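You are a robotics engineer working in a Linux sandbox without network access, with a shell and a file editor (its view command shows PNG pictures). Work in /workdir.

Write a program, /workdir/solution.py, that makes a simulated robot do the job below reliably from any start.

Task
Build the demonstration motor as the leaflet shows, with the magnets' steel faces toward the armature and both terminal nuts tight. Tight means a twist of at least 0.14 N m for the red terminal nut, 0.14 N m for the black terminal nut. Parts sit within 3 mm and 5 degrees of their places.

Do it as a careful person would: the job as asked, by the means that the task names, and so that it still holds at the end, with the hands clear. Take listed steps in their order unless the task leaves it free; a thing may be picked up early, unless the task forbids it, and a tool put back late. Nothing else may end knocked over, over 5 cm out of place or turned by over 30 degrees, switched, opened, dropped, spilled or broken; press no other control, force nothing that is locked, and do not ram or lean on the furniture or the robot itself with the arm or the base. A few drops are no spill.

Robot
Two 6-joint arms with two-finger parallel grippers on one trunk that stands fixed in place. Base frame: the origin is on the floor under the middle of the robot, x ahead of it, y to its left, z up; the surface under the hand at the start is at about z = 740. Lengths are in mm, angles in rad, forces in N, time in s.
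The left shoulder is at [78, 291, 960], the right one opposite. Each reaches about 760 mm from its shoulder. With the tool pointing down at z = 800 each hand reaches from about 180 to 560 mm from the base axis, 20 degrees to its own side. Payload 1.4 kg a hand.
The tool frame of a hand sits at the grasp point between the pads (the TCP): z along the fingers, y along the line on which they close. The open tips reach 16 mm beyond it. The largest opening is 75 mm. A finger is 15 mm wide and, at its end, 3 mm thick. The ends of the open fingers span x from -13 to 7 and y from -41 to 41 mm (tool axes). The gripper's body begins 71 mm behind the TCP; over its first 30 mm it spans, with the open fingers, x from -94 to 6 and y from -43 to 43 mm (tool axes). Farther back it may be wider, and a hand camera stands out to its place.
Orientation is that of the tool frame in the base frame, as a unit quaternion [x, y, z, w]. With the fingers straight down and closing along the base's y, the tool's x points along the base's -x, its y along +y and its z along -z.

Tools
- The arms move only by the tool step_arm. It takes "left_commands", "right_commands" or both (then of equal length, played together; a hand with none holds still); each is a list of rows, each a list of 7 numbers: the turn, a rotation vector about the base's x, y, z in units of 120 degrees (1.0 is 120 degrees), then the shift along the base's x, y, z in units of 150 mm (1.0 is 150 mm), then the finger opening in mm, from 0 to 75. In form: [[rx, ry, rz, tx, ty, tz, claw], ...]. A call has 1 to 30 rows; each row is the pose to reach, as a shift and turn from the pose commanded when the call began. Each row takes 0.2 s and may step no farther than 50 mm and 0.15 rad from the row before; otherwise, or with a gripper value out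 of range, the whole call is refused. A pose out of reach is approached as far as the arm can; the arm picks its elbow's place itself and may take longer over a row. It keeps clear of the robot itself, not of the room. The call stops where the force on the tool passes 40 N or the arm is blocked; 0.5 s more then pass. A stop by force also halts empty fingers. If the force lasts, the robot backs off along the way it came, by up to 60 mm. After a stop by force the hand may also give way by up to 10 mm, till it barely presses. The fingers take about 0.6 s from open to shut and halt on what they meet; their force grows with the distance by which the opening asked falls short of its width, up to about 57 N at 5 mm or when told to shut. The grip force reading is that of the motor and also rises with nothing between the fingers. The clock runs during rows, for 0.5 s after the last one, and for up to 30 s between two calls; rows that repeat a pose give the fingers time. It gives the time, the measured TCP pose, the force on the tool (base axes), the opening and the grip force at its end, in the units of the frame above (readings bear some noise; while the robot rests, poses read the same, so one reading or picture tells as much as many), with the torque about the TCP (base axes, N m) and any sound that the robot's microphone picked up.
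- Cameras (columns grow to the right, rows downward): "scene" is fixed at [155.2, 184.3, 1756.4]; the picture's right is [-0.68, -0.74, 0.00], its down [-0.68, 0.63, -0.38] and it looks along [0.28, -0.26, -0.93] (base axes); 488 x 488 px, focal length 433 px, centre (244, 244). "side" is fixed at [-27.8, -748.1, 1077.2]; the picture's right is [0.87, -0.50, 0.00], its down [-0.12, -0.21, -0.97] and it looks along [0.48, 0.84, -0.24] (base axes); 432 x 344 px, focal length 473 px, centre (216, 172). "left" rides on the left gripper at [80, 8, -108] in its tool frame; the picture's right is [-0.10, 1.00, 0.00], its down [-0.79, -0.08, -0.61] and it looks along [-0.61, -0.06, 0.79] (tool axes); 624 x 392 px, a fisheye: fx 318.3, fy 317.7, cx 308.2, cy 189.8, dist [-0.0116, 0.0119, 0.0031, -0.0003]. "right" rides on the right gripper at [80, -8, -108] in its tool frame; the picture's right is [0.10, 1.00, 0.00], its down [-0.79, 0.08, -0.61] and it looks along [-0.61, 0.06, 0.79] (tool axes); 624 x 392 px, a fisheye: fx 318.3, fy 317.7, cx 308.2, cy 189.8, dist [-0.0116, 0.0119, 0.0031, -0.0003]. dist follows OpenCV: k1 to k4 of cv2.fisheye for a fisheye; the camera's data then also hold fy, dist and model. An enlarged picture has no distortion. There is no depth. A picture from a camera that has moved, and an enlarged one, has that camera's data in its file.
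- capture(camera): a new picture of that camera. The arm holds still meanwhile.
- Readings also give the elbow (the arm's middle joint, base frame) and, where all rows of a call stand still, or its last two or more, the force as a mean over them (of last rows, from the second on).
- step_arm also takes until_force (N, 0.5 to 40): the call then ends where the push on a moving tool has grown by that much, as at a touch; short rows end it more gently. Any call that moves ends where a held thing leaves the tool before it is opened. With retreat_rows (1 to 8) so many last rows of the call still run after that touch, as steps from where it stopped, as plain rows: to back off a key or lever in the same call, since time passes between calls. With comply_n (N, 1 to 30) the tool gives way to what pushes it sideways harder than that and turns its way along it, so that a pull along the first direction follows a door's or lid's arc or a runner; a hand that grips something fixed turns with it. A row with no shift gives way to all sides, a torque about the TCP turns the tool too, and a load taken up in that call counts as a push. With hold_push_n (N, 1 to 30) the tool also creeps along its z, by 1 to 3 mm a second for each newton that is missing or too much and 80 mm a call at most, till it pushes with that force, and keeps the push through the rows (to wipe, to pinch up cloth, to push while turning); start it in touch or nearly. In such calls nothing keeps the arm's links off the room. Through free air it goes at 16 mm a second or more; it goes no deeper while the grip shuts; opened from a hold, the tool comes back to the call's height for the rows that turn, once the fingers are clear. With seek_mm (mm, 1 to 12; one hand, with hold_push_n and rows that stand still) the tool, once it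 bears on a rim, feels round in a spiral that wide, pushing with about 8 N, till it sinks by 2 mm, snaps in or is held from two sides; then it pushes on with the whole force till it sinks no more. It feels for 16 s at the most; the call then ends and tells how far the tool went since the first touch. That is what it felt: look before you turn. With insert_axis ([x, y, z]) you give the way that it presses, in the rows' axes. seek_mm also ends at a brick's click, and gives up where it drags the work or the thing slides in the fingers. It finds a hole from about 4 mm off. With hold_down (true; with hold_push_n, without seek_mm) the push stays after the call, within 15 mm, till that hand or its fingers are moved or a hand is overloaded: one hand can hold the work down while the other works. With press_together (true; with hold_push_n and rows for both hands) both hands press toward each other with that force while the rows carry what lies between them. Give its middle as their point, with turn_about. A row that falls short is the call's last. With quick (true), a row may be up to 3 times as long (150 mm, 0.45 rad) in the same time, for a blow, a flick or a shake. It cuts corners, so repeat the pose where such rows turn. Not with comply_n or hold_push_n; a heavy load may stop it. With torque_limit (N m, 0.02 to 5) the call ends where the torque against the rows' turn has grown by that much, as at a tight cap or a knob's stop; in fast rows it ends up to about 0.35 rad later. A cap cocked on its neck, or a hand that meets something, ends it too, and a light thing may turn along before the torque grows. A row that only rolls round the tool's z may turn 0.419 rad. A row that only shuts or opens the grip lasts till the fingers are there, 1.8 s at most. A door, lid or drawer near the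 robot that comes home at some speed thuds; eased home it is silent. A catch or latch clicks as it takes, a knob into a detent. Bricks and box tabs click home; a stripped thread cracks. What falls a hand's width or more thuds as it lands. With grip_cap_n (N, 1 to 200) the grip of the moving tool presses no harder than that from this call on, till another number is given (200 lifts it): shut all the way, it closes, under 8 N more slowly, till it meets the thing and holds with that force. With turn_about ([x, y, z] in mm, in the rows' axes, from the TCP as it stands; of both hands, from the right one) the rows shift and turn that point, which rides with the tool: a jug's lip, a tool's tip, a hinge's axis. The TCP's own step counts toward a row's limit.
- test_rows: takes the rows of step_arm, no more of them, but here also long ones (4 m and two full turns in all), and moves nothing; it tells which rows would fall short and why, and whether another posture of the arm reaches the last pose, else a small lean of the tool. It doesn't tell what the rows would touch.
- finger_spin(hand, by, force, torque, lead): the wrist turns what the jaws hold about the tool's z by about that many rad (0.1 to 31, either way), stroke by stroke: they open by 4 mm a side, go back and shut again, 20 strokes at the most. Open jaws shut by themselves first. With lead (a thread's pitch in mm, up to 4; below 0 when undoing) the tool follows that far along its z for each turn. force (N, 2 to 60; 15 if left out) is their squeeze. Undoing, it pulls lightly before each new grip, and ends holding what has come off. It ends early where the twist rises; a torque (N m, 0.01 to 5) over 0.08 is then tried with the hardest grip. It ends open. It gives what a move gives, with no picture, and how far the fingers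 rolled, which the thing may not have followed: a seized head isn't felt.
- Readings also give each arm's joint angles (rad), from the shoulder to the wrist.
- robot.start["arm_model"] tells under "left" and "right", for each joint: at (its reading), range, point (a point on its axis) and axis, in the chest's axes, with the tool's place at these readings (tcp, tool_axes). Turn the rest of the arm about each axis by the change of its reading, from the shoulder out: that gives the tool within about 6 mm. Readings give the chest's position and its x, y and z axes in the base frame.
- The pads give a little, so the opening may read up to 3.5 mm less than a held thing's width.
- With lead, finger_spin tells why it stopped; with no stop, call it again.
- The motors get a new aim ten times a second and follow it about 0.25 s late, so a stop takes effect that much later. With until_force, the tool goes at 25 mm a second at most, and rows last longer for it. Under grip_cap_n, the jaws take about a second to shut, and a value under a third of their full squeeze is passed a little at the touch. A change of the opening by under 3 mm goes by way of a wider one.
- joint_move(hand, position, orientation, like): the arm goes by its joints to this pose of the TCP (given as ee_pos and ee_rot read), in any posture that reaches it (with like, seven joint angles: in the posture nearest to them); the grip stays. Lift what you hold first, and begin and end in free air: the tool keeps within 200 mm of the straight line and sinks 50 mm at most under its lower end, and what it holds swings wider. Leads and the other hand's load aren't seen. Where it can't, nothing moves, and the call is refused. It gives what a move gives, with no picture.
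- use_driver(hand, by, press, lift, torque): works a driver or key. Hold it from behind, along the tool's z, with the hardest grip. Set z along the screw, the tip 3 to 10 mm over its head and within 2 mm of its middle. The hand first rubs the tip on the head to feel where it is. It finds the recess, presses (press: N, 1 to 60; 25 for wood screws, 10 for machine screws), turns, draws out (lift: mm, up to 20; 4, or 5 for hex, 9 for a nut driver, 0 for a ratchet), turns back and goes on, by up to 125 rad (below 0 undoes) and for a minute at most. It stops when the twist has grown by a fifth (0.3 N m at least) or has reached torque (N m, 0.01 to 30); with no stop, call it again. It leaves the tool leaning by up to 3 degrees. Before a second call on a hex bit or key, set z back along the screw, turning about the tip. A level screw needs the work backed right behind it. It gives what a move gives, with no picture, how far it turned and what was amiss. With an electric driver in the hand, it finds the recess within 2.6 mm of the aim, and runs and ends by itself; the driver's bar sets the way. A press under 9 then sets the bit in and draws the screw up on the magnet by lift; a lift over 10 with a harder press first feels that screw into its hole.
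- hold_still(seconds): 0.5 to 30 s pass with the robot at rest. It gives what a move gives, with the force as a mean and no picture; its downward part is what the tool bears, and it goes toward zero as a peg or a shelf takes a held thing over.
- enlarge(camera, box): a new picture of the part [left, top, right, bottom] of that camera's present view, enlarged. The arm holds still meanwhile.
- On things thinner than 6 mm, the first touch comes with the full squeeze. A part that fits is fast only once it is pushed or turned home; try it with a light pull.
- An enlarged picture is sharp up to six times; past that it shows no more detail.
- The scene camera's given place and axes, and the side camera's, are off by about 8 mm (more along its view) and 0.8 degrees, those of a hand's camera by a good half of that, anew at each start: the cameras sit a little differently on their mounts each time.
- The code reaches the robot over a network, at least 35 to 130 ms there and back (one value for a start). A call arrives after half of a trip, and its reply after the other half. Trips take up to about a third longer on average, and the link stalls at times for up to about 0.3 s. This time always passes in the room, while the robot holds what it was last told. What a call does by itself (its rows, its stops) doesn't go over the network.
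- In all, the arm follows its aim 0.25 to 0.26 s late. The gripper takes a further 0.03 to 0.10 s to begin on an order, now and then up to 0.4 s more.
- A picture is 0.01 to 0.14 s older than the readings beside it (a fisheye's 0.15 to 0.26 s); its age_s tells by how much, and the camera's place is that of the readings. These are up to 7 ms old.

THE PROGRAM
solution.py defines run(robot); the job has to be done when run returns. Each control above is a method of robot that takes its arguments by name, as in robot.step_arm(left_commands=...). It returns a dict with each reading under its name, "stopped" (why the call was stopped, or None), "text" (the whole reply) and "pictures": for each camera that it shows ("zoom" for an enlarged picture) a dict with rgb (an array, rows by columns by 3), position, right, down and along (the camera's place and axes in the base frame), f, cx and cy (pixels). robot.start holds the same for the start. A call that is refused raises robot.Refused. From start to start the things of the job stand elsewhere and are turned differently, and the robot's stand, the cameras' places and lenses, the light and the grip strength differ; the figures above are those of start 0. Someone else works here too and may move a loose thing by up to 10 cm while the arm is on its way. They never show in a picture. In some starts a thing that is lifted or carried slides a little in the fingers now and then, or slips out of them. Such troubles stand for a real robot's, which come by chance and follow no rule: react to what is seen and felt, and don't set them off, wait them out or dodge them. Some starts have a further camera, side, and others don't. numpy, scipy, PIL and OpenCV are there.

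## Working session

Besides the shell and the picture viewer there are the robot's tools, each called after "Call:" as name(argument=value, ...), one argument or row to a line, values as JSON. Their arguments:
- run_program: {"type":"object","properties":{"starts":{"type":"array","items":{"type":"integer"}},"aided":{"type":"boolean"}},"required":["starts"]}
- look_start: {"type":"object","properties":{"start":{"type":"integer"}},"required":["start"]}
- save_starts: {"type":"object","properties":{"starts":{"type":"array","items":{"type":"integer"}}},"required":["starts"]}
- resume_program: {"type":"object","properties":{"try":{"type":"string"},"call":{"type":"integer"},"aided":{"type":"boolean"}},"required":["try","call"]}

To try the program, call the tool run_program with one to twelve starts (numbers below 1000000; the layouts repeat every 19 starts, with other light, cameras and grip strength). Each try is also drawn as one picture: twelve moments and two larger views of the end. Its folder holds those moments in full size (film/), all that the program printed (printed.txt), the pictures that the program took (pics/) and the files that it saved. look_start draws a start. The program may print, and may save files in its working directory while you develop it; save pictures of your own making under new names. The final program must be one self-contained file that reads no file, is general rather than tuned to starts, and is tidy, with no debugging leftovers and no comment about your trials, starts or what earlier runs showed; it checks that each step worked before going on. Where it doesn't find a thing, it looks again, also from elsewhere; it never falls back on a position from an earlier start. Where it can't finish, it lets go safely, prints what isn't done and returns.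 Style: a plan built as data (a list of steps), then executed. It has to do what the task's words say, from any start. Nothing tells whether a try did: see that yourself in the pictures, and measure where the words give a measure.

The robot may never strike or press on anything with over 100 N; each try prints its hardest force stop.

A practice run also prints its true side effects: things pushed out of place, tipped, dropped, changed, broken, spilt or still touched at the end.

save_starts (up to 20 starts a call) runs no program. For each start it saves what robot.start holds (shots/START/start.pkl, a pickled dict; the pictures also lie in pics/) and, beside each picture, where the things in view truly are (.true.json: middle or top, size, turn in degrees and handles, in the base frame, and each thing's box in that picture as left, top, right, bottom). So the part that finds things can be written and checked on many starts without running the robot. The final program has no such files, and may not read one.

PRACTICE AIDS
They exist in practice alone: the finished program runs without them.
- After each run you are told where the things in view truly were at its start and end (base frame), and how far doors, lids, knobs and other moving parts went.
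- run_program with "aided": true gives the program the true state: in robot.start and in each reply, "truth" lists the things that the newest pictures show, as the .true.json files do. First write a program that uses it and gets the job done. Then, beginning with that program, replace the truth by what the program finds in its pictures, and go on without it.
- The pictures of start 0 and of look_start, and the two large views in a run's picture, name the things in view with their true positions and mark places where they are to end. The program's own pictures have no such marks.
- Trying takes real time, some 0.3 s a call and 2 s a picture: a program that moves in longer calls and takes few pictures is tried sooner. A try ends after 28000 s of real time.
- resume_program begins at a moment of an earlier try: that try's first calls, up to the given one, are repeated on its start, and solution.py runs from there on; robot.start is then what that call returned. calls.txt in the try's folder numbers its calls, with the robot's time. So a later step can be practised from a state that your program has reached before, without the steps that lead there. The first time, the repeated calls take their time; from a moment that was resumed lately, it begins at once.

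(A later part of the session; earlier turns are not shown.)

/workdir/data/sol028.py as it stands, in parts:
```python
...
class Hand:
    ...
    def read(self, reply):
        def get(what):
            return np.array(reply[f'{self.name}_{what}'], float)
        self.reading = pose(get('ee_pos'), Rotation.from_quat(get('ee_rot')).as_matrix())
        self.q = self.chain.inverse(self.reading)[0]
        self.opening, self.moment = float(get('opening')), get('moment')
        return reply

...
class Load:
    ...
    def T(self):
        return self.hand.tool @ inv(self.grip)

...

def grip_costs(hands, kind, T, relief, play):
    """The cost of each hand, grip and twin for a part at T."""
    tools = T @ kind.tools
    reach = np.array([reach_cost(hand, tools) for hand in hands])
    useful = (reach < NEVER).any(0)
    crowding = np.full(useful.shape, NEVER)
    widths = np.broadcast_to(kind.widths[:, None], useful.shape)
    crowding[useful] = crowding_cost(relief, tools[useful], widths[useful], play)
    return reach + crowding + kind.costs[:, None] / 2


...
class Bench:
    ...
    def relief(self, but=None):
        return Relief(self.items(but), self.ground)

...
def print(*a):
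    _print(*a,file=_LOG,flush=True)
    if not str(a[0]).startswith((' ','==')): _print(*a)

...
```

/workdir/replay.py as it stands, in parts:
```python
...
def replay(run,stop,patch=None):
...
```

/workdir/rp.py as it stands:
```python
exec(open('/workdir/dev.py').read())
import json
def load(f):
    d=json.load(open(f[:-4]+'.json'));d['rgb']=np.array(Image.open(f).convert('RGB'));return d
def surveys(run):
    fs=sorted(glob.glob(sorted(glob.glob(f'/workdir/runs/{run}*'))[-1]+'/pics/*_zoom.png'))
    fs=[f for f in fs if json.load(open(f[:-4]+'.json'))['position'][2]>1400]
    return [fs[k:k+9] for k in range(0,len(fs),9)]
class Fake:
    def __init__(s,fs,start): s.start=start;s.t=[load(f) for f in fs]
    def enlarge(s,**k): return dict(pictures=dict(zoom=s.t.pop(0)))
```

```bash
cd /workdir; cat src/a_kin.py src/d_calib.py src/d_search.py
```

```text
from contextlib import suppress

import numpy as np
import cv2
from scipy import ndimage
from scipy.spatial import ConvexHull
from scipy.spatial.transform import Rotation

HANDS = ('left', 'right')
TABLE = 740.0
UP = np.array([0.0, 0.0, 1.0])


# ----------------------------------------------------------------------------
# Rigid poses (4 x 4 matrices, mm)
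# ----------------------------------------------------------------------------

def pose(p=(0, 0, 0), rot=None):
    T = np.eye(4)
    T[:3, 3] = p
    if rot is not None:
        T[:3, :3] = rot
    return T


def turn(v):
    return Rotation.from_rotvec(v).as_matrix()


def turn_of(rot):
    return Rotation.from_matrix(rot).as_rotvec()


def flat(x, y, yaw, z=TABLE):
    return pose((x, y, z), turn((0, 0, yaw)))


def yaw_of(T):
    return np.arctan2(T[1, 0] - T[0, 1], T[0, 0] + T[1, 1])


def inv(T):
    out = np.zeros_like(T)
    rot = np.swapaxes(T[..., :3, :3], -1, -2)
    out[..., :3, :3] = rot
    out[..., :3, 3] = -(rot @ T[..., :3, 3:])[..., 0]
    out[..., 3, 3] = 1
    return out


def apply(T, pts):
    return np.asarray(pts, float) @ np.swapaxes(T[..., :3, :3], -1, -2) + (
        T[:3, 3] if T.ndim == 2 else T[..., None, :3, 3])


def nudge(v):
    """The pose of a shift v[:3] and a turn v[3:]."""
    return pose(v[:3], turn(v[3:]))


def gap(A, B):
    """The shift and turn, in A's own axes, that lead from A to B."""
    D = inv(A) @ B
    return np.r_[D[:3, 3], turn_of(D[:3, :3])]


def lifted(T, dz):
    out = T.copy()
    out[..., 2, 3] += dz
    return out


def wrap(a):
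    return (a + np.pi) % (2 * np.pi) - np.pi


def unit(v):
    v = np.asarray(v, float)
    return v / np.maximum(np.linalg.norm(v, axis=-1, keepdims=True), 1e-12)


def tool_rot(yaw, lean=0.0, roll=0.0):
    """Fingers down, the camera behind as seen along yaw; lean tips the fingers forward."""
    return turn((0, 0, yaw)) @ turn((0, -lean, 0)) @ turn((roll, 0, 0)) @ np.diag([-1.0, 1.0, -1.0])


# ----------------------------------------------------------------------------
# Arm kinematics
# ----------------------------------------------------------------------------

class Chain:
    """The six moving joints of an arm, from the robot's own description."""

    MOVING = [0, 1, 3, 4, 5, 6]

    def __init__(self, model, chest):
        self.axes = unit(np.array(model['axis'])[self.MOVING])
        self.points = np.array(model['point'], float)[self.MOVING] + chest
        self.range = np.array(model['range'])[self.MOVING]
        self.home = pose(np.array(model['tcp']) + chest,
                         Rotation.from_matrix(np.array(model['tool_axes']).T).as_matrix())
        for j, angle in enumerate(np.array(model['at'])[self.MOVING]):
            back = self.joint(j, -angle)
            self.axes[j + 1:] = self.axes[j + 1:] @ back[:3, :3].T
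            self.points[j + 1:] = apply(back, self.points[j + 1:])
            self.home = back @ self.home
        self.axes = np.round(self.axes)
        self.home[:3, :3] = np.round(self.home[:3, :3])
        p = self.points
        self.foot = np.array([p[0, 0], p[0, 1], p[1, 2]])
        wrist = np.array([p[5, 0], p[4, 1], p[4, 2]])
        self.tool_offset = apply(inv(self.home), wrist)
        self.shoulder_out = p[1, 0] - p[0, 0]
        self.links = [np.linalg.norm(v) for v in (p[2] - p[1], p[3] - p[2], wrist - p[3])]
        self.crook = np.arctan2(p[2, 0] - p[3, 0], p[3, 2] - p[2, 2])

    def joint(self, j, angle):
        rot = turn(self.axes[j] * angle)
        return pose(self.points[j] - rot @ self.points[j], rot)

    def frames(self, q):
        out = [np.eye(4)]
        for j in range(6):
            out.append(out[-1] @ self.joint(j, q[j]))
        return out

    def forward(self, q):
        return self.frames(q)[-1] @ self.home

    def jacobian(self, q):
        """Shift of the TCP and turn of the tool, in base axes, for each joint."""
        frames = self.frames(q)
        tcp = (frames[-1] @ self.home)[:3, 3]
        axes = np.array([frames[j][:3, :3] @ self.axes[j] for j in range(6)])
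        points = np.array([apply(frames[j], self.points[j]) for j in range(6)])
        return np.c_[np.cross(axes, tcp - points), axes].T

    def inverse(self, T):
        """Elbow-up joint angles for poses T, and how far (rad) they keep from the nearest limit."""
        x, z = T[..., :3, 0], T[..., :3, 2]
        w = T[..., :3, 3] + T[..., :3, :3] @ self.tool_offset - self.foot
        heading = np.arctan2(w[..., 1], w[..., 0])
        c, s = np.cos(heading), np.sin(heading)
        side = self.axes[0, 2]
        z_out, z_across = c * z[..., 0] + s * z[..., 1], c * z[..., 1] - s * z[..., 0]
        pitch = np.arctan2(z_out, z[..., 2]) % (2 * np.pi)
        q5 = np.arccos(np.clip(side * z_across, -1, 1))
        hinge = np.stack([np.cos(pitch) * c, np.cos(pitch) * s, -np.sin(pitch)], -1)
        q6 = side * np.arctan2((np.cross(hinge, x) * z).sum(-1), (hinge * x).sum(-1))
        a, b, d = self.links
        out = np.hypot(w[..., 0], w[..., 1]) - self.shoulder_out - d * np.sin(pitch)
        up = w[..., 2] - d * np.cos(pitch)
        cos_bend = (out ** 2 + up ** 2 - a * a - b * b) / (2 * a * b)
        bend = np.arccos(np.clip(cos_bend, -1, 1))
        q2 = np.arctan2(out, up) - np.arctan2(b * np.sin(bend), a + b * np.cos(bend))
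        q3 = bend + self.crook
        q = np.stack([side * heading, q2, q3, pitch - q2 - q3, q5, q6], -1)
        room = np.minimum(q - self.range[:, 0], self.range[:, 1] - q).min(-1)
        return q, np.minimum(room, 0.5 * (bend - 0.25) + np.minimum(1 - cos_bend, 0))


# ----------------------------------------------------------------------------
# Calibration: one least-squares estimate of both arms, the cameras and the things on the table
# ----------------------------------------------------------------------------

LINK_MASSES = (1.24, 0.85, 0.46, 0.35, 0.75)
FLEX = np.radians([0.0, 0.04, 0.02, 0.45, 0.7, 0.0])
PLAY = np.radians(0.13)


class Estimate:
    """Unknown poses and joint offsets with their priors, and the sightings that tie them together."""

    def __init__(self):
        self.value, self.prior, self.weight, self.sightings = [], [], [], []
        self.cov = np.zeros((0, 0))

    def add(self, value, cov):
        self.value.append(value)
        self.prior.append(value)
        self.weight.append(np.linalg.inv(cov))
        self.cov = np.pad(self.cov, (0, 6))
        self.cov[-6:, -6:] = cov
        return len(self.value) - 1

    def relate(self, eye, thing):
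        """The thing's pose as the eye should see it, and how that moves with the unknowns."""
        C, slopes, noise = eye(self)
        T, own = thing(self)
        back = adjoint(inv(T))
        J = np.zeros((6, len(self.cov)))
        for sign, parts in ((-1, slopes), (1, own)):
            for k, M in parts.items():
                J[:, 6 * k:6 * k + 6] += sign * back @ M
        return inv(C) @ T, J, back @ noise @ back.T

    def expect(self, eye, thing):
        Z, J, noise = self.relate(eye, thing)
        return Z, J @ self.cov @ J.T + noise

    def learn(self, eye, thing, Z, info):
        self.sightings.append((eye, thing, Z, info))
        for _ in range(5):
            A, b = np.zeros_like(self.cov), np.zeros(len(self.cov))
            for k, (value, prior, weight) in enumerate(zip(self.value, self.prior, self.weight)):
                A[6 * k:6 * k + 6, 6 * k:6 * k + 6] = weight
                b[6 * k:6 * k + 6] = weight @ (prior - value if value.ndim == 1 else gap(value, prior))
            for eye, thing, Z, info in self.sightings:
                expected, J, noise = self.relate(eye, thing)
                W = np.linalg.solve(np.eye(6) + info @ noise, info)
                miss = gap(expected, Z)
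                if Z is not self.sightings[-1][2]:
                    W = W / (1 + miss @ W @ miss / 40)
                A += J.T @ W @ J
                b += J.T @ W @ miss
            self.cov = np.linalg.inv(A)
            step = (self.cov @ b).reshape(-1, 6)
            self.value = [v + s if v.ndim == 1 else v @ nudge(s) for v, s in zip(self.value, step)]
            if np.abs(step[:, 3:]).max() < 0.004:
                break

    def standing(self, T, cov):
        """A new unknown: the pose of a thing that stands still."""
        k = self.add(T, cov)
        return lambda est: (est.value[k], {k: adjoint(est.value[k])})

    def fixed_camera(self, told):
        k = self.add(told, spread((8, 8, 12), 0.9))
        return lambda est: (est.value[k], {k: adjoint(est.value[k])}, np.zeros((6, 6)))


class TrueArm:
    """Where an arm truly is for given motor angles."""

    def __init__(self, estimate, chain, mount):
        self.est, self.chain = estimate, chain
        self.root = estimate.add(pose(chain.foot), spread((4, 4, 2), (0.4, 0.5, 0.05)))
        self.offset = estimate.add(np.zeros(6), np.diag(np.radians([2.5, 1, 1, 2.5, 2, 2.5]) ** 2))
        self.mount = estimate.add(mount, spread((4.5, 4.5, 6), 0.45))

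    def flex(self, q):
        """How far the joints give under the weight of the links."""
        chain, frames = self.chain, self.chain.frames(q)
        p = chain.points
        centres = ((p[1] + p[2]) / 2, (p[2] + p[3]) / 2, p[4], p[5], p[5] + 50 * chain.home[:3, 2])
        weights = [(apply(frames[k + 2], c), 9.81e-3 * m) for k, (c, m) in enumerate(zip(centres, LINK_MASSES))]
        torque = np.zeros(6)
        for j in range(1, 5):
            axis, point = frames[j][:3, :3] @ chain.axes[j], apply(frames[j], p[j])
            torque[j] = -sum(w * np.cross(axis, c - point)[2] for c, w in weights[j - 1:])
        return FLEX * torque

    def stand(self):
        return self.est.value[self.root] @ pose(-self.chain.foot)

    def tool(self, q):
        return self.stand() @ self.chain.forward(q + self.flex(q) + self.est.value[self.offset])

    def angles(self, T):
        """The motor angles that bring the tool truly to T."""
        q = self.chain.inverse(inv(self.stand()) @ T)[0] - self.est.value[self.offset]
        return q - self.flex(q)

    def room(self, T):
        """For many true poses: rough motor angles, and their distance from the joints' limits."""
        q, room = self.chain.inverse(inv(self.stand()) @ T)
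        q = q - self.est.value[self.offset]
        limits = self.chain.range
        return q, np.minimum(room, np.minimum(q - limits[:, 0], limits[:, 1] - q).min(-1))

    def eye(self, q):
        """The hand's camera at these motor angles, for the estimate."""
        bent = q + self.flex(q)

        def camera(est):
            stand, frames = self.stand(), self.chain.frames(bent + est.value[self.offset])
            C = stand @ frames[-1] @ self.chain.home @ est.value[self.mount]
            joints = np.zeros((6, 6))
            for j in range(6):
                link = stand @ frames[j]
                axis = link[:3, :3] @ self.chain.axes[j]
                joints[:, j] = np.r_[np.cross(apply(link, self.chain.points[j]), axis), axis]
            own = adjoint(C)
            noise = own @ spread(0.4, 0.08) @ own.T + PLAY ** 2 * np.outer(joints[:, 0], joints[:, 0])
            return C, {self.root: adjoint(est.value[self.root]), self.offset: joints, self.mount: own}, noise
        return camera

    def own_eye(self, est):
        """The hand's camera in the tool's own frame."""
        C = est.value[self.mount]
        own = adjoint(C)
        return C, {self.mount: own}, own @ spread(0.1, 0.05) @ own.T


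# ----------------------------------------------------------------------------
# Finding things in a picture
# ----------------------------------------------------------------------------

def level_spread(T, across, height, tip_deg, yaw_deg):
    """A covariance for a thing at T that is given along the level and the vertical."""
    return carried(spread((across, across, height), (tip_deg, tip_deg, yaw_deg)), pose(rot=T[:3, :3]))


def judged(picture, shape, fit, others):
    """The fit, with its worth: how well edges and colours agree with it."""
    fit.worth = fit.share * paint_match(picture, shape, fit.T, others) * min(1.0, fit.count / 25)
    return fit


def cover(picture, allowed, shape, poses):
    """For many poses: the area that the shape's paints account for in the picture, less the area they don't."""
    C, total = inv(picture.T) @ poses, 0.0
    eye = inv(C)[:, None, :3, 3]
    for paint, (points, normals, area) in shape.skin.items():
        step = 2 if paint == shape.faces[0][2] else 4
        points, normals = points[::step], normals[::step]
        facing = np.maximum((unit(eye - points) * normals).sum(-1), 0)
        uv = picture.project(apply(C, points))
        telling = picture.at(picture.like(paint), uv) * (1 - 0.65 * picture.at(picture.like('table'), uv))
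        gain = np.where(picture.at(allowed, uv), telling - 0.4, -0.15)
        total = total + step * area * (facing * picture.shows(uv) * gain).sum(1)
    return total


def spots_of(picture, kind, allowed, count):
    """The pixels at the middle of patches of the kind's telling paint, about as large as it."""
    scale = picture.f / (picture.T[2, 3] - TABLE) * kind.shape.radius
    shrink = max(1, int(scale / 12))
    small = cv2.resize(picture.like(kind.paint) * (1 - picture.like('table')) * allowed, None,
                       fx=1 / shrink, fy=1 / shrink, interpolation=cv2.INTER_AREA)
    near, far = (cv2.GaussianBlur(small, (0, 0), width * scale / shrink) for width in (0.3, 1.5))
    mass, spots = near - 1.5 * far, []
    while len(spots) < count and mass.max() > 0.025:
        j, i = np.unravel_index(mass.argmax(), mass.shape)
        spots.append((np.array([i, j]) + 0.5) * shrink - 0.5)
        cv2.circle(mass, (int(i), int(j)), int(0.9 * scale / shrink) + 1, 0, -1)
    return spots


def rough_poses(picture, allowed, kind, spot, floor):
    """Poses of a kind near a pixel that fit its colours: one for each way to lie and each half turn."""
    rng, found = np.random.default_rng(0), []
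    radius = kind.shape.radius
    for rest in kind.rests + kind.perch:
        middle = apply(rest, kind.shape.skin[kind.paint][0].mean(0))
        centre = picture.on_level(spot, floor + middle[2] + rng.uniform(-0.3, 0.8, 500) * min(middle[2], 30))[:, :2]

        def poses(v):
            T = np.tile(np.eye(4), (len(v), 1, 1))
            T[:, :3, :3] = turn(np.outer(v[:, 2], UP))
            T[:, :3, 3] = np.c_[v[:, :2], np.full(len(v), floor)]
            return T @ pose((-middle[0], -middle[1], 0)) @ rest

        def climb(v):
            for width in (0.2, 0.12, 0.07, 0.035):
                tries = np.vstack([v, v + rng.normal(size=(50, 3)) * width * [radius, radius, 1.3]])
                score = cover(picture, allowed, kind.shape, poses(tries))
                v = tries[score.argmax()]
            found.append((score.max(), poses(v[None])[0]))
            return v

        tries = np.c_[centre + rng.normal(size=(500, 2)) * 0.14 * radius, np.linspace(0, 2 * np.pi, 500)]
        best = climb(tries[cover(picture, allowed, kind.shape, poses(tries)).argmax()])
        if not any(np.allclose((rest @ twin @ inv(rest))[:2, :2], -np.eye(2)) for twin in kind.twins):
            climb(best + [0, 0, np.pi])
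    return found


def overlap(shape, T, other, place):
    """The share of a shape that lies inside another shape."""
    points, normals, _ = max(shape.skin.values(), key=lambda skin: skin[2] * len(skin[0]))
    return (other.distance(apply(inv(place) @ T, points - 2 * normals)) < 0).mean()


def fixture_under(kind, T):
    return kind.fixture, flat(T[0, 3], T[1, 3], yaw_of(T))


def is_perched(kind, T):
    return any(T[2, 2] > 0.98 and abs(T[2, 3] - TABLE - P[2, 3]) < 1.9 for P in kind.perch)


def search(picture, allowed, kind, others, floor, count=4):
    """Fits of a kind to the allowed parts of a picture, the best first; floor(point) is what it may lie on."""
    fits = []
    for spot in spots_of(picture, kind, allowed, count):
        rough = rough_poses(picture, allowed, kind, spot, floor(picture.on_level(spot, TABLE + DECK)[0]))
        if kind.fixture:
            rough = [(score, T) for score, T in rough if T[2, 2] < 0.98 or is_perched(kind, T) == (
                paint_match(picture, *fixture_under(kind, T), [(kind.shape, T, 1.0)]) > 0.35)]
        top = max((score for score, _ in rough), default=0.0)
        for rank, (score, T) in enumerate(sorted(rough, key=lambda item: -item[0])):
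            if top > 0 and (T[2, 2] > 0.98 or (rank < 4 and score > 0.45 * top)):
                hiding = others + ([(*fixture_under(kind, T), 0.0)] if is_perched(kind, T) else [])
                cov = level_spread(T, 1.2 + 0.025 * kind.shape.radius, 0.4, 0.3, 4.0)
                fits.append(judged(picture, kind.shape, fit_edges(picture, kind.shape, T, cov, hiding), hiding))
    return sorted(fits, key=lambda fit: -fit.worth)


def filled(picture, outlines, grow=0):
    """A mask of the picture that holds the convex hull of each set of points."""
    mask = np.zeros(picture.rgb.shape[:2], np.uint8)
    for points in outlines:
        ahead = apply(inv(picture.T), points)
        if (ahead[:, 2] > 5).any():
            uv = np.clip(picture.project(ahead[ahead[:, 2] > 5]), -9000, 9000)
            cv2.fillConvexPoly(mask, cv2.convexHull(np.rint(uv).astype(np.int32)), 1)
    return cv2.dilate(mask, np.ones((2 * grow + 1, 2 * grow + 1), np.uint8)) > 0


def explained(picture, shape, T):
    """The pixels that a shape at T accounts for by their place and colour."""
    grow = int(2.5 * picture.f / np.linalg.norm(picture.T[:3, 3] - T[:3, 3])) + 1
    mask = False
    for paint in shape.skin:
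        outlines = [solid[2] for solid in shape.solids if solid[3] == paint]
        outlines += [points for points, _, own in shape.marks if own == paint]
        mask = mask | (filled(picture, [apply(T, P) for P in outlines], grow) & (picture.like(paint) > 0.1))
    return mask


def hull_of(mask, speck):
    """The convex hull of a mask, without its specks."""
    solid = cv2.morphologyEx(mask.astype(np.uint8), cv2.MORPH_OPEN, np.ones((speck, speck), np.uint8))
    hull = np.zeros_like(solid)
    if solid.any():
        cv2.fillConvexPoly(hull, cv2.convexHull(cv2.findNonZero(solid)), 1)
    return hull > 0


def largest_patch(mask, crack):
    """The largest connected part of a mask, bridging cracks of that width."""
    closed = cv2.morphologyEx(mask.astype(np.uint8), cv2.MORPH_CLOSE, np.ones((crack, crack), np.uint8))
    labels = ndimage.label(closed)[0]
    return mask & (labels == np.bincount(labels[mask], minlength=1).argmax())


def table_map(picture, hidden):
    """From a picture of the whole table: the pixels where parts may be, and the heights of what bounds it."""
    speck = max(3, int(10 * picture.f / (picture.T[2, 3] - TABLE)))
    top = hull_of(picture.like('table') > 0.6, speck)
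    paper = (picture.like('paper') > np.maximum(0.5, picture.like('dark'))) & ~hidden
    leaflet = hull_of(largest_patch(paper & ndimage.minimum_filter(top, 2 * speck + 1), speck), 2 * speck)
    leaflet = hull_of(paper & ndimage.maximum_filter(leaflet, 8 * speck + 1), speck)
    cells = np.moveaxis(np.mgrid[:MAP_SIZE[0], :MAP_SIZE[1]], 0, -1) + MAP_CORNER
    x, y = cells[..., 0], cells[..., 1]
    uv = picture.pixel(np.dstack([x, y, np.full(x.shape, TABLE)]))
    on_top, on_leaflet = (picture.at(mask, uv) & picture.shows(uv) for mask in (top, leaflet))
    foot = np.where(on_leaflet, x, 9999).min(0)
    foot = np.where(foot < foot.min() + 42, ndimage.minimum_filter1d(foot, 41), 9999)
    ground = np.clip(1.75 * (x - foot + 3), 0, 255)
    ground[x < STAND_FRONT] = STAND_HEIGHT
    ground[(y < y[on_top].min(initial=-500)) | (y > y[on_top].max(initial=500))] = 255
    return top & ~leaflet & ~hidden, ground.astype(np.uint8)
```

```bash
cd /workdir; cat dbg.py replay.py ft.py lg.sh vm.py ed.py; ls runs | tail -30; ls runs/028_start45 | head -20; df -h /workdir | tail -1
```

```text
import pickle as _pk, time as _tm, sys as _sys
from PIL import Image as _Im
np.set_printoptions(precision=1, suppress=True, linewidth=170)
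_DEG=np.array([1,1,1,57.3,57.3,57.3]);_S=dict(n=0,last=None,calls=0,t=0,fits=[])
def _save(pic,fits,tag):
    im=pic.rgb.clip(0,255).astype(np.uint8).copy()
    for sh,T,oth in fits:
        for u in seen_edges(pic,sh,T,oth,700)[1]: im[int(round(u[1])),int(round(u[0]))]=(0,255,255)
    cv2.putText(im,f"{_S['n']} {tag}",(5,20),0,.7,(255,255,0),2);_Im.fromarray(im).save(f"v{_S['n']:03d}.jpg",quality=88);_S['n']+=1;return _S['n']-1
_judged=judged
def judged(pic,sh,fit,oth):
    r=_judged(pic,sh,fit,oth);_S['fits'].append((pic,sh,fit,oth));return r
def _best(sh):
    f=[x for x in _S['fits'] if x[1] is sh];return max(f,key=lambda x:x[2].worth) if f else None
def _wrap(cls,name,after=None,before=None):
    f=getattr(cls,name)
    def g(s,*a,**k):
        c=before(s,*a,**k) if before else None
        try: r=f(s,*a,**k)
        except Trouble as e:
            if after: after(s,c,'TROUBLE',*a,**k)
            raise
        if after: after(s,c,r,*a,**k)
        return r
    setattr(cls,name,g)
def _clr(*a,**k): _S['fits']=[]
def _show(sh,tag,extra=''):
    b=_best(sh)
    if b: print(f"  {tag} v{_save(b[0],[(sh,b[2].T,b[3])],tag)} w{b[2].worth:.2f} s{b[2].share:.2f} n{b[2].count} {extra}")
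_read=Hand.read
def _rd(s,reply): _S['t']=reply.get('time',0);_S['calls']+=1;s.reply=reply;return _read(s,reply)
Hand.read=_rd
_wrap(Job,'learn_from_base',lambda s,c,r,h,b:_show(BASE.shape,'calib '+h.name),_clr)
_wrap(Bench,'sight_base',lambda s,c,r,*a,**k:_show(BASE.shape,'base',None if r is None else gap(c,r)*_DEG),lambda s,*a,**k:(_clr(),s.base)[1])
_wrap(Bench,'sight_part',lambda s,c,r,h,t:_show(t.kind.shape,'part',None if r is None else (r[:3,3],gap(c,r)*_DEG)),lambda s,h,t:(_clr(),t.T)[1])
_wrap(Bench,'sight_seat',lambda s,c,r,h,seat,p:_show(seat.kind.shape,'seat',r if r is None or isinstance(r,str) else (gap(p,r)*_DEG,seat.holds(r))),_clr)
_wrap(Load,'refit',lambda s,c,r,*a:_show(s.kind.shape,'held',f"{gap(c,s.grip)*_DEG} op{s.hand.opening} "+' '.join(f'{x[2].share:.2f}' for x in _S['fits'])),lambda s,*a:(_clr(),s.grip)[1])
_wrap(Job,'see_nut',lambda s,c,r,h,seat:_show(seat.kind.shape,'nut',f"{r} tool {h.tool[:3,3]} z{s.bench.seated.get(seat,seat.place)[2,3]-seat.place[2,3]:.1f}"),_clr)
def _sv(s,c,r,*a):
    if isinstance(r,str): return
    print(f"  survey v{_save(r[0],[(sh,T,[]) for sh,T in s.items()],'survey')} c{_S['call']} base",None if s.base is None else (s.base[:2,3],round(np.degrees(yaw_of(s.base)))),[f"{t.kind.name[:3]}{t.kind.name[-1]} {t.T[0,3]:.0f},{t.T[1,3]:.0f}"+('' if t.T[2,2]>.9 else ' lying') for t in s.loose],'wanted',[k.name for k in s.wanted()])
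_wrap(Bench,'survey',_sv)
_wrap(Job,'take',lambda s,c,r,t,ch:None if isinstance(r,str) else print(f" took {t.kind.name} {r.hand.name} z{(t.T@r.grip)[:3,2]} w{r.width} op{r.hand.opening} cost{r.cost:.1f} final {r.final} slack{gap(r.grip,s.load.grip)*_DEG} t{_S['t']:.0f}"))
_wrap(Hand,'descend',lambda s,c,r,T,*a,**k:np.linalg.norm((s.tool-lifted(T,a[0][-1]))[:3,3])>2.8 and print('  down err',(s.tool-lifted(T,a[0][-1]))[:3,3]))
_wrap(Job,'slide_base',None,lambda s,m:print(' drag',m.hand.name,m.width,m.target[:2,3],round(np.degrees(yaw_of(m.target)))))
_wrap(Job,'put_down',None,lambda s,*a,**k:print(' put_down'))
def _pl(s,c,r,*a,**k):
    fr=_sys._getframe(2)
    if fr.f_code.co_name=='feel': fr=fr.f_back
    if fr.f_code.co_name=='offer' and not isinstance(r,str):
        L=fr.f_locals;D=inv(L['base'])@L['load'].T@inv(L['place']);m=L['seat'].mouth
        print(f"   ins lean{np.degrees(L['lean'][:2])} at{(apply(D,m)-m)[:2]} rot{turn_of(D[:3,:3])*57.3} sunk{L['sunk']():.1f}")
    if fr.f_code.co_name=='twist': print(f"   tw {fr.f_locals['angle']:.2f} Mz {s.moment[2]:.2f} yaw {np.degrees(yaw_of(s.tool@np.diag([1,-1,-1,1]))):.1f} {s.tool[:3,3]} op{s.opening}")
    if fr.f_code.co_name=='tighten': print(f"   st{fr.f_locals['stroke']} {r} Mz{s.moment[2]:.2f} op{s.opening} {s.tool[:3,3]-fr.f_locals['centre']} turned {fr.f_locals['turned']:.1f}")
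_wrap(Job,'offer',lambda s,c,r,seat,p,lean:print(f"  OFFER {seat.kind.name} {np.degrees(lean[:2])} {r}"))
_wrap(Hand,'bend',_pl);_wrap(Hand,'follow',_pl)
_perform=perform
def perform(job,name,*a):
    print(f"== {name} c{_S.get('call')} t{_S['t']:.0f} cpu{_tm.process_time():.0f}");return _perform(job,name,*a)
_print=print
_LOG=open('log.txt','w')
def print(*a):
    _print(*a,file=_LOG,flush=True)
    if not str(a[0]).startswith((' ','==')): _print(*a)

_init=Job.__init__
def _ji(s,robot):
    global JOB;JOB=s;rec=open('replies.pkl','wb');_pk.dump(dict(robot.start),rec)
    class P:
        start=robot.start
        def __getattr__(p,name):
            def call(**k):
                try: r=getattr(robot,name)(**k)
                except robot.Refused as e: _pk.dump((name,str(e)),rec);rec.flush();raise
                _pk.dump((name,dict(r,pictures={c:dict(d,rgb=None) for c,d in r.get('pictures',{}).items()})),rec);rec.flush();_S['call']=_S.get('call',0)+1
                if name=='test_rows' and 'every row is in reach' not in r['text']: print('  test_rows',len(list(k.values())[0]),r['text'][r['text'].find('('):][:130].replace('\n',' '))
                if r.get('stopped'): print('  STOP',r['stopped'][:150])
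                if 'sound' in r['text'] or 'heard' in r['text']: print('  SOUND',[l for l in r['text'].split('\n') if 'sound' in l or 'heard' in l])
                return r
            return call
    _init(s,P())
Job.__init__=_ji
def _tr(s,c,r,T,*a,**k):
    e=(s.reading-s.aim)[:3,3]
    if np.linalg.norm(e)>9: print('  travel lag',e)
_wrap(Hand,'travel',_tr)
def _fp(s,c,r,pic,al,kinds,*a):
    if pic.T[2,3]<1400: print(f"  sweep v{_save(pic,[(sh,T,[]) for sh,T in s.items()],'sweep')} c{_S['call']} wanted",[k.name for k in s.wanted()])
_wrap(Bench,'find_parts',_fp)

_SH={id(k.shape):k.name for k in (BASE,ARMATURE,POST,HOLDER,*MAGNETS,*NUTS,PLATE)};_SH.update({id(POST.fixture):'rack',id(ARMATURE.fixture):'cradle',id(PALM):'palm',id(FINGERS[1]):'f1',id(FINGERS[-1]):'f-1'})
_fe=fit_edges;_DUMP=open('fits.pkl','wb')
def fit_edges(pic,sh,start,cov,oth=(),centre=None):
    r=_fe(pic,sh,start,cov,oth,centre);f=_sys._getframe(1)
    while f.f_code.co_name in('fitted','<genexpr>','<listcomp>'): f=f.f_back
    if f.f_code.co_name=='refit': r.worth=r.share*(len(_S['fits'])!=1)+(len(_S['fits'])==2);_S['fits'].append((pic,sh,r,oth))
    if f.f_code.co_name!='search':
        _pk.dump(dict(who=f.f_code.co_name,key=(round(pic.f,1),*np.round(pic.centre+.5,1),*np.round(pic.told[:3,3],1)),T=pic.T,sh=_SH[id(sh)],start=start,cov=cov,oth=[(_SH[id(a)],b,c) for a,b,c in oth],out=r.T,share=r.share,v=_S['n']),_DUMP);_DUMP.flush()
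    return r
# exec this, then: replay('028_start44', stop_call, current=False) -> namespace with JOB
exec(open('/workdir/rp.py').read())
class Stop(BaseException): pass
class Replay:
    class Refused(Exception): pass
    def __init__(s,r,stop):
        s.h=open(r+'/replies.pkl','rb');s.start=pickle.load(s.h);s.z=sorted(glob.glob(r+'/pics/*_zoom.png'),key=lambda f:int(os.path.basename(f).split('_')[0]));s.n=0;s.stop=stop
    def __getattr__(s,name):
        def call(**k):
            if s.n>=s.stop: raise Stop()
            try: n,r=pickle.load(s.h)
            except EOFError: raise Stop()
            if n!=name: print('DIVERGED at',s.n,n,name);raise Stop()
            if isinstance(r,str): raise s.Refused(r)
            s.n+=1;s.last=(k,r)
            if n=='enlarge': r['pictures']['zoom']['rgb']=np.array(Image.open(s.z.pop(0)).convert('RGB'))
            return r
        return call
def replay(run,stop,patch=None):
    r=sorted(glob.glob(f'/workdir/runs/{run}*'))[-1];os.makedirs('/tmp/rp',exist_ok=True);os.chdir('/tmp/rp')
    g={};exec(compile(open(r+'/solution.py').read(),'sol','exec'),g)
    if patch: patch(g)
    R=Replay(r,stop);g['R']=R
    try: g['run'](R)
    except Stop as e:
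        tb=e.__traceback__;g['frames']={}
        while tb: g['frames'][tb.tb_frame.f_code.co_name]=tb.tb_frame.f_locals;tb=tb.tb_next
    os.chdir('/workdir');return g
exec(open('/workdir/rp.py').read())
SH={k.name:k.shape for k in (BASE,ARMATURE,POST,HOLDER,*MAGNETS,*NUTS,PLATE)};SH.update({'rack':POST.fixture,'cradle':ARMATURE.fixture,'palm':PALM,'f1':FINGERS[1],'f-1':FINGERS[-1]})
DEG=np.array([1,1,1,57.3,57.3,57.3])
def entries(run):
    for r in sorted(glob.glob(f'/workdir/runs/{run}*')):
        ix={}
        for f in glob.glob(r+'/pics/*_zoom.json'):
            j=json.load(open(f));ix.setdefault((round(j['f'],1),round(j['cx'],1),round(j['cy'],1),*np.round(j['position'],1)),f[:-4]+'png')
        h=open(r+'/fits.pkl','rb')
        while True:
            try: e=pickle.load(h)
            except EOFError: break
            e['file']=ix.get(tuple(e['key']));e['run']=os.path.basename(r);e['shape']=SH[e['sh']];e['others']=[(SH[a],b,c) for a,b,c in e['oth']]
            if e['file']: yield e
def pic(e):
    p=Picture(load(e['file']));p.T=e['T'];return p
#!/bin/sh
# lg.sh RUN FROM TO [all]
f=$(ls -d /workdir/runs/$1*|tail -1)/log.txt
if [ -z "$4" ]; then grep -v "^  held\|^  base\|calib" $f; else cat $f; fi | sed -n "$2,$3p" | sed 's/array//g; s/  */ /g; s/\[ /[/g; s/ \]/]/g' | cut -c1-200
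import sys,glob
from PIL import Image
run=sorted(glob.glob(f'/workdir/runs/{sys.argv[1]}*'))[-1];idx=sys.argv[2:]
fs=sorted(glob.glob(run+'/v*.jpg'))
if idx:
    keep=[]
    for s in idx:
        a=s.split('-');keep+=list(range(int(a[0]),int(a[-1])+1))
    fs=[f for i,f in enumerate(fs) if i in keep]
n=len(fs);cols=1 if n==1 else 2 if n<=4 else 3 if n<=9 else 4 if n<=16 else 6;w=min(500,1200//cols)
W=Image.new('RGB',(cols*w,(n+cols-1)//cols*w))
for k,f in enumerate(fs): W.paste(Image.open(f).resize((w,w),Image.LANCZOS),(k%cols*w,k//cols*w))
W.save('/workdir/pics/m.png');print(run,n)
def sub(f,a,b):
    f='/workdir/src/'+f if '/' not in f and f!='dbg.py' else f
    s=open(f).read();assert s.count(a)==1,(f,a[:60],s.count(a));open(f,'w').write(s.replace(a,b))
def between(f,a,z,b):
    f='/workdir/src/'+f if '/' not in f and f!='dbg.py' else f
    s=open(f).read();assert s.count(a)==1,(f,a[:60],s.count(a));i=s.index(a);j=s.index(z,i) if z else len(s);open(f,'w').write(s[:i]+b+s[j:])
019_start22
019_start23
019_start24
019_start25
019_start26
019_start27
019_start28
019_start29
019_start30
019_start31
020_start32
020_start33
020_start34
020_start35
020_start36
020_start37
020_start38
021_start38
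022_start43
023_start43
024_start43
026_start43
027_start43
027_start44
028_start43
028_start44
028_start45
028_start46
028_start47
028_start48
calls.txt
film
film.png
fits.pkl
log.txt
pics
printed.txt
replies.pkl
solution.py
v000.jpg
v001.jpg
v002.jpg
v003.jpg
v004.jpg
v005.jpg
v006.jpg
v007.jpg
v008.jpg
v009.jpg
v010.jpg
/dev/vda        252G  2.7G   79G   4% /
```

```bash
cd /workdir; ./lg.sh 028_start47 1 100; cat runs/028_start47/printed.txt | head -30; ls runs/028_start47/film
```

```text
 survey v0 c13 base (([390.2, -58.7]), -162) ['arme 631,111', 'post 512,125', 'post 512,66', 'redt 392,-196', 'blut 669,-390', 'brur 411,-369', 'brur 667,-306', 'redt 541,-343', 'blat 614,-236'] wante
 survey v9 c50 base (([391.7, -56.4]), -162) ['arme 638,114', 'post 517,69', 'post 517,129', 'redt 393,-196', 'blut 672,-394', 'brur 410,-371', 'brur 671,-309', 'redt 543,-345', 'blat 618,-237'] wante
== set the base within reach c50 t65 cpu19
 drag right 47.2 [340. 0.] -142
== stand a post in the slot by the studs c61 t94 cpu24
 part v12 w0.70 s0.75 n119 (([516.9, 127.8, 743.9]), ([-1.1, 0.6, -0.1, 0. , -0.4, -0.8]))
 took post left z[0.3 0. -1.] w7.9 op7.8 cost0.2 final True slack[-0.1 -0. 0.2 -0. -0.1 -0.] t115
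 ins lean[0. 0.] at[0.7 1.9] rot[0.4 0.1 0.] sunk-1.0
 ins lean[0. 0.] at[-0.3 2.3] rot[1.2 0.2 0.1] sunk-0.5
 OFFER post [0. 0.] False
 ins lean[7. 5.] at[-2.3 1.3] rot[-0.2 1.3 0.3] sunk-0.7
 ins lean[7. 5.] at[-2.6 1.] rot[0.4 0.7 0.2] sunk-0.5
 OFFER post [7. 5.] False
 ins lean[-7. -5.] at[0.2 2.7] rot[0.9 -1. -0.3] sunk-0.8
 ins lean[-7. -5.] at[-1.4 6.6] rot[1.3 -0.5 -0.3] sunk-1.1
 OFFER post [-7. -5.] False
 ins lean[-7. 5.] at[1.2 0.2] rot[-0.7 -1. -0.4] sunk10.4
 ins lean[-7. 5.] at[1.3 -0.] rot[-0.1 -0.3 -0.2] sunk11.2
 OFFER post [-7. 5.] True
 seat v24 w0.78 s0.80 n114 (([0.4, 0.1, 1. , -0.4, 0. , -0.]), True)
== stand a post in the other slot c102 t183 cpu26
 part v25 w0.69 s0.72 n115 (([517.4, 67.9, 744.5]), ([0.9, -0.1, 0.5, 0. , 0.4, 0.8]))
 took post left z[0.3 0. -1.] w7.9 op7.6 cost0.3 final True slack[-0.8 0. 0.5 0. -0.1 0.] t196
 STOP stopped in row 11 (left hand): the held thing left the tool; the commanded pose is now the measured one
stand a post in the other slot: stopped in row 11 (left hand): the held thing left the tool; the commanded pose is now the measured one
 survey v26 c126 base (([353.1, -3.]), -143) ['arme 638,114', 'redt 393,-196', 'blut 672,-394', 'brur 410,-371', 'brur 671,-309', 'redt 543,-345', 'blat 618,-237', 'post 492,2 lying'] wanted []
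stand a post in the other slot: no grip reaches the post
 survey v27 c135 base (([353.1, -3.]), -143) ['arme 638,114', 'redt 393,-196', 'blut 672,-394', 'brur 410,-371', 'brur 671,-309', 'redt 543,-345', 'blat 618,-237', 'post 492,2 lying'] wanted []
stand a post in the other slot: no grip reaches the post
 survey v28 c144 base (([353.1, -3.]), -143) ['arme 638,114', 'redt 393,-196', 'blut 672,-394', 'brur 410,-371', 'brur 671,-309', 'redt 543,-345', 'blat 618,-237', 'post 492,2 lying'] wanted []
stand a post in the other slot: no grip reaches the post
 survey v29 c153 base (([353.1, -3.]), -143) ['arme 638,114', 'redt 393,-196', 'blut 672,-394', 'brur 410,-371', 'brur 671,-309', 'redt 543,-345', 'blat 618,-238', 'post 492,2 lying'] wanted []
stand a post in the other slot: no grip reaches the post
 survey v30 c162 base (([353.1, -3.]), -143) ['arme 638,114', 'redt 393,-196', 'blut 672,-394', 'brur 410,-371', 'brur 671,-309', 'redt 543,-345', 'blat 618,-238', 'post 492,2 lying'] wanted []
stand a post in the other slot: no grip reaches the post
== let go c162 t208 cpu37
Not done: stand a post in the other slot; lay the armature in the posts; stand the blue magnet at S; stand the red magnet at N; put a brush holder on the minus stud; put a brush holder on the plus stu
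stand a post in the other slot: stopped in row 11 (left hand): the held thing left the tool; the commanded pose is now the measured one
stand a post in the other slot: no grip reaches the post
stand a post in the other slot: no grip reaches the post
stand a post in the other slot: no grip reaches the post
stand a post in the other slot: no grip reaches the post
stand a post in the other slot: no grip reaches the post
Not done: stand a post in the other slot; lay the armature in the posts; stand the blue magnet at S; stand the red magnet at N; put a brush holder on the minus stud; put a brush holder on the plus stud; screw the black nut tight on the minus stud; screw the red nut tight on the plus stud; take the hands clear
00_0s.png
01_17s.png
02_41s.png
03_56s.png
04_75s.png
05_92s.png
06_109s.png
07_131s.png
08_151s.png
09_168s.png
10_199s.png
11_222s.png
```

View /workdir/runs/028_start47/v026.jpg

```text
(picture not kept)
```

```bash
cd /workdir; cat > r1.py <<'E'
exec(open('/workdir/replay.py').read())
import time;t=time.time()
g=replay('028_start47',127)
print(time.time()-t, list(g['frames']))
J=g['JOB'];b=J.bench
th=[t for t in b.loose if t.kind is g['POST']][0]
print(th.T)
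rel=b.relief(th)
P=g['POST']
take=g['grip_costs'](b.hands,P,th.T,rel,16)
print(np.sort(take.ravel())[:10])
print([(g['_SH'][id(s)],T[:3,3]) for s,T in b.fixtures])
E
python3 r1.py 2>&1 | tail -20
```

```text
stand a post in the other slot: stopped in row 11 (left hand): the held thing left the tool; the commanded pose is now the measured one
stand a post in the other slot: no grip reaches the post
29.17107844352722 ['replay', 'run', 'perform', 'look_round', 'g', 'survey', 'mosaic', 'call']
[[ -0.7  -0.   -0.7 491.8]
 [ -0.7  -0.    0.7   2.3]
 [ -0.    1.    0.  752.9]
 [  0.    0.    0.    1. ]]
[1000.1 1000.4 1000.8 1000.9 1001.1 1001.2 1001.3 1001.6 1001.7 1001.7]
[('cradle', array([638. , 113.9, 740. ])), ('rack', array([517.5,  68.8, 740. ])), ('rack', array([517.5, 128.9, 740. ])), ('plate', array([ 517.5, -431.6,  739.9]))]
```

```bash
cd /workdir; for r in 027_start43 027_start44 028_start43 028_start44 028_start45 028_start46 028_start48; do echo "## $r"; cat runs/$r/printed.txt | cut -c1-150 | uniq -c | head -12; done; grep -n "took\|STOP\|^==" runs/028_start44/log.txt | cut -c1-130 | head -30; grep -n "took\|STOP\|^==" runs/027_start44/log.txt | cut -c1-130 | head
```

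```text
## 027_start43
      1 stand a post in the slot by the studs: the post does not go into its seat
      5 stand a post in the slot by the studs: the post is not seen between the fingers
      1 let go: the post is not seen between the fingers
      1 Not done: stand a post in the slot by the studs; stand a post in the other slot; lay the armature in the posts; stand the blue magnet at S; stand the 
## 027_start44
      1 lay the armature in the posts: the left arm fell short
      5 lay the armature in the posts: no armature is to be seen
      1 Not done: lay the armature in the posts; stand the blue magnet at S; stand the red magnet at N; put a brush holder on the minus stud; put a brush hold
## 028_start43
      1 The motor is built and both nuts are tight.
## 028_start44
      1 stand a post in the slot by the studs: the post does not go into its seat
      1 screw the black nut tight on the minus stud: the black nut is not where it was
      1 screw the black nut tight on the minus stud: the black nut is not down on its brush holder
      1 The motor is built and both nuts are tight.
## 028_start45
      4 stand the blue magnet at S: the blue magnet does not stay in its seat
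      1 The motor is built and both nuts are tight.
## 028_start46
      1 screw the black nut tight on the minus stud: the black nut is not down on its brush holder
      1 The motor is built and both nuts are tight.
## 028_start48
      1 The motor is built and both nuts are tight.
1:== find the kit and calibrate the arms cNone t0 cpu1
12:== set the base within reach c50 t61 cpu18
16:== stand a post in the slot by the studs c61 t88 cpu22
18: took post left z[ 0.3  0.  -1. ] w7.9 op6.9 cost0.2 final True slack[ 0.9  0.   1.8  0.  -0.1  0. ] t108
100: took post right z[ 0.2  0.2 -1. ] w7.9 op7.3 cost0.2 final True slack[ 0.5  0.   1.7 -0.  -0.3  0. ] t375
110:== stand a post in the other slot c190 t392 cpu30
112: took post left z[ 0.  0. -1.] w26.0 op25.2 cost0.3 final True slack[-1.3  0.  -1.3  0.  -0.1  0. ] t416
123:== lay the armature in the posts c215 t437 cpu32
125: took armature left z[ 0.2  0.  -1. ] w40.0 op39.4 cost0.1 final True slack[-0.8 -0.   1.4  0.   0.1 -0. ] t456
137:== stand the blue magnet at S c238 t478 cpu33
139: took blue magnet right z[ 0.2 -0.2 -1. ] w35.6 op35.4 cost1.2 final True slack[ 1.3 -0.  -0.   0.   0.1  0. ] t498
149:== stand the red magnet at N c262 t520 cpu34
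151: took red magnet right z[ 0.5 -0.  -0.9] w16.0 op15.7 cost4.7 final False slack[ 1.   0.   0.4 -0.   0.1 -0. ] t533
155: took red magnet right z[ 0.1 -0.2 -1. ] w35.6 op35.7 cost1.2 final True slack[ 0.3 -0.   0.5  0.   0.2  0. ] t556
165:== put a brush holder on the minus stud c300 t582 cpu37
167: took brush holder right z[ 0.3  0.1 -1. ] w16.0 op14.8 cost3.1 final False slack[-0.6  0.  -1.  -0.  -0.2  0. ] t597
172: took brush holder right z[-0.  0. -1.] w16.0 op15.1 cost0.4 final True slack[-0.5  0.   1.6  0.   0.1  0. ] t621
182:== put a brush holder on the plus stud c338 t641 cpu41
184: took brush holder right z[ 0.1 -0.3 -1. ] w16.0 op14.7 cost3.1 final False slack[ 0.9 -0.   1.5  0.  -0.2  0. ] t658
188: took brush holder right z[-0.  0. -1.] w16.0 op14.9 cost0.4 final True slack[0.6 0.  0.6 0.  0.1 0. ] t686
209:== screw the black nut tight on the minus stud c389 t743 cpu43
214: took black nut right z[ 0.  0. -1.] w19.6 op18.4 cost0.4 final True slack[-0.9 -0.   0.5  0.   0.2  0. ] t767
269:  STOP stopped in row 3 (right hand): the torque grew by the amount asked; the commanded pose is now the measured one
294:  STOP stopped in row 3 (right hand): the torque grew by the amount asked; the commanded pose is now the measured one
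304:== screw the red nut tight on the plus stud c572 t1122 cpu54
306: took red nut right z[ 0.4 -0.  -0.9] w19.6 op18.4 cost1.1 final True slack[-1.1 -0.  -0.9 -0.  -0.3  0. ] t1137
367:  STOP stopped in row 5 (right hand): the torque grew by the amount asked; the commanded pose is now the measured one
382:== take the hands clear c705 t1460 cpu59
1:== find the kit and calibrate the arms t0 cpu1
12:== set the base within reach t61 cpu18
17:== stand a post in the slot by the studs t88 cpu22
20: took post left z[ 0.2  0.  -1. ] w7.9 op7.5 cost0.2 final True slack[ 0.   0.   1.8  0.  -0.4 -0. ] t108
32:== stand a post in the other slot t133 cpu24
35: took post left z[ 0.2  0.  -1. ] w7.9 op7.8 cost0.2 final True slack[-0.8  0.  -0.   0.  -0.4  0. ] t146
46:== lay the armature in the posts t167 cpu25
49: took armature left z[ 0.2  0.  -1. ] w40.0 op39.3 cost0.1 final True slack[-0.6  0.  -0.7 -0.   0.3  0. ] t182
65:== let go t460 cpu80
```

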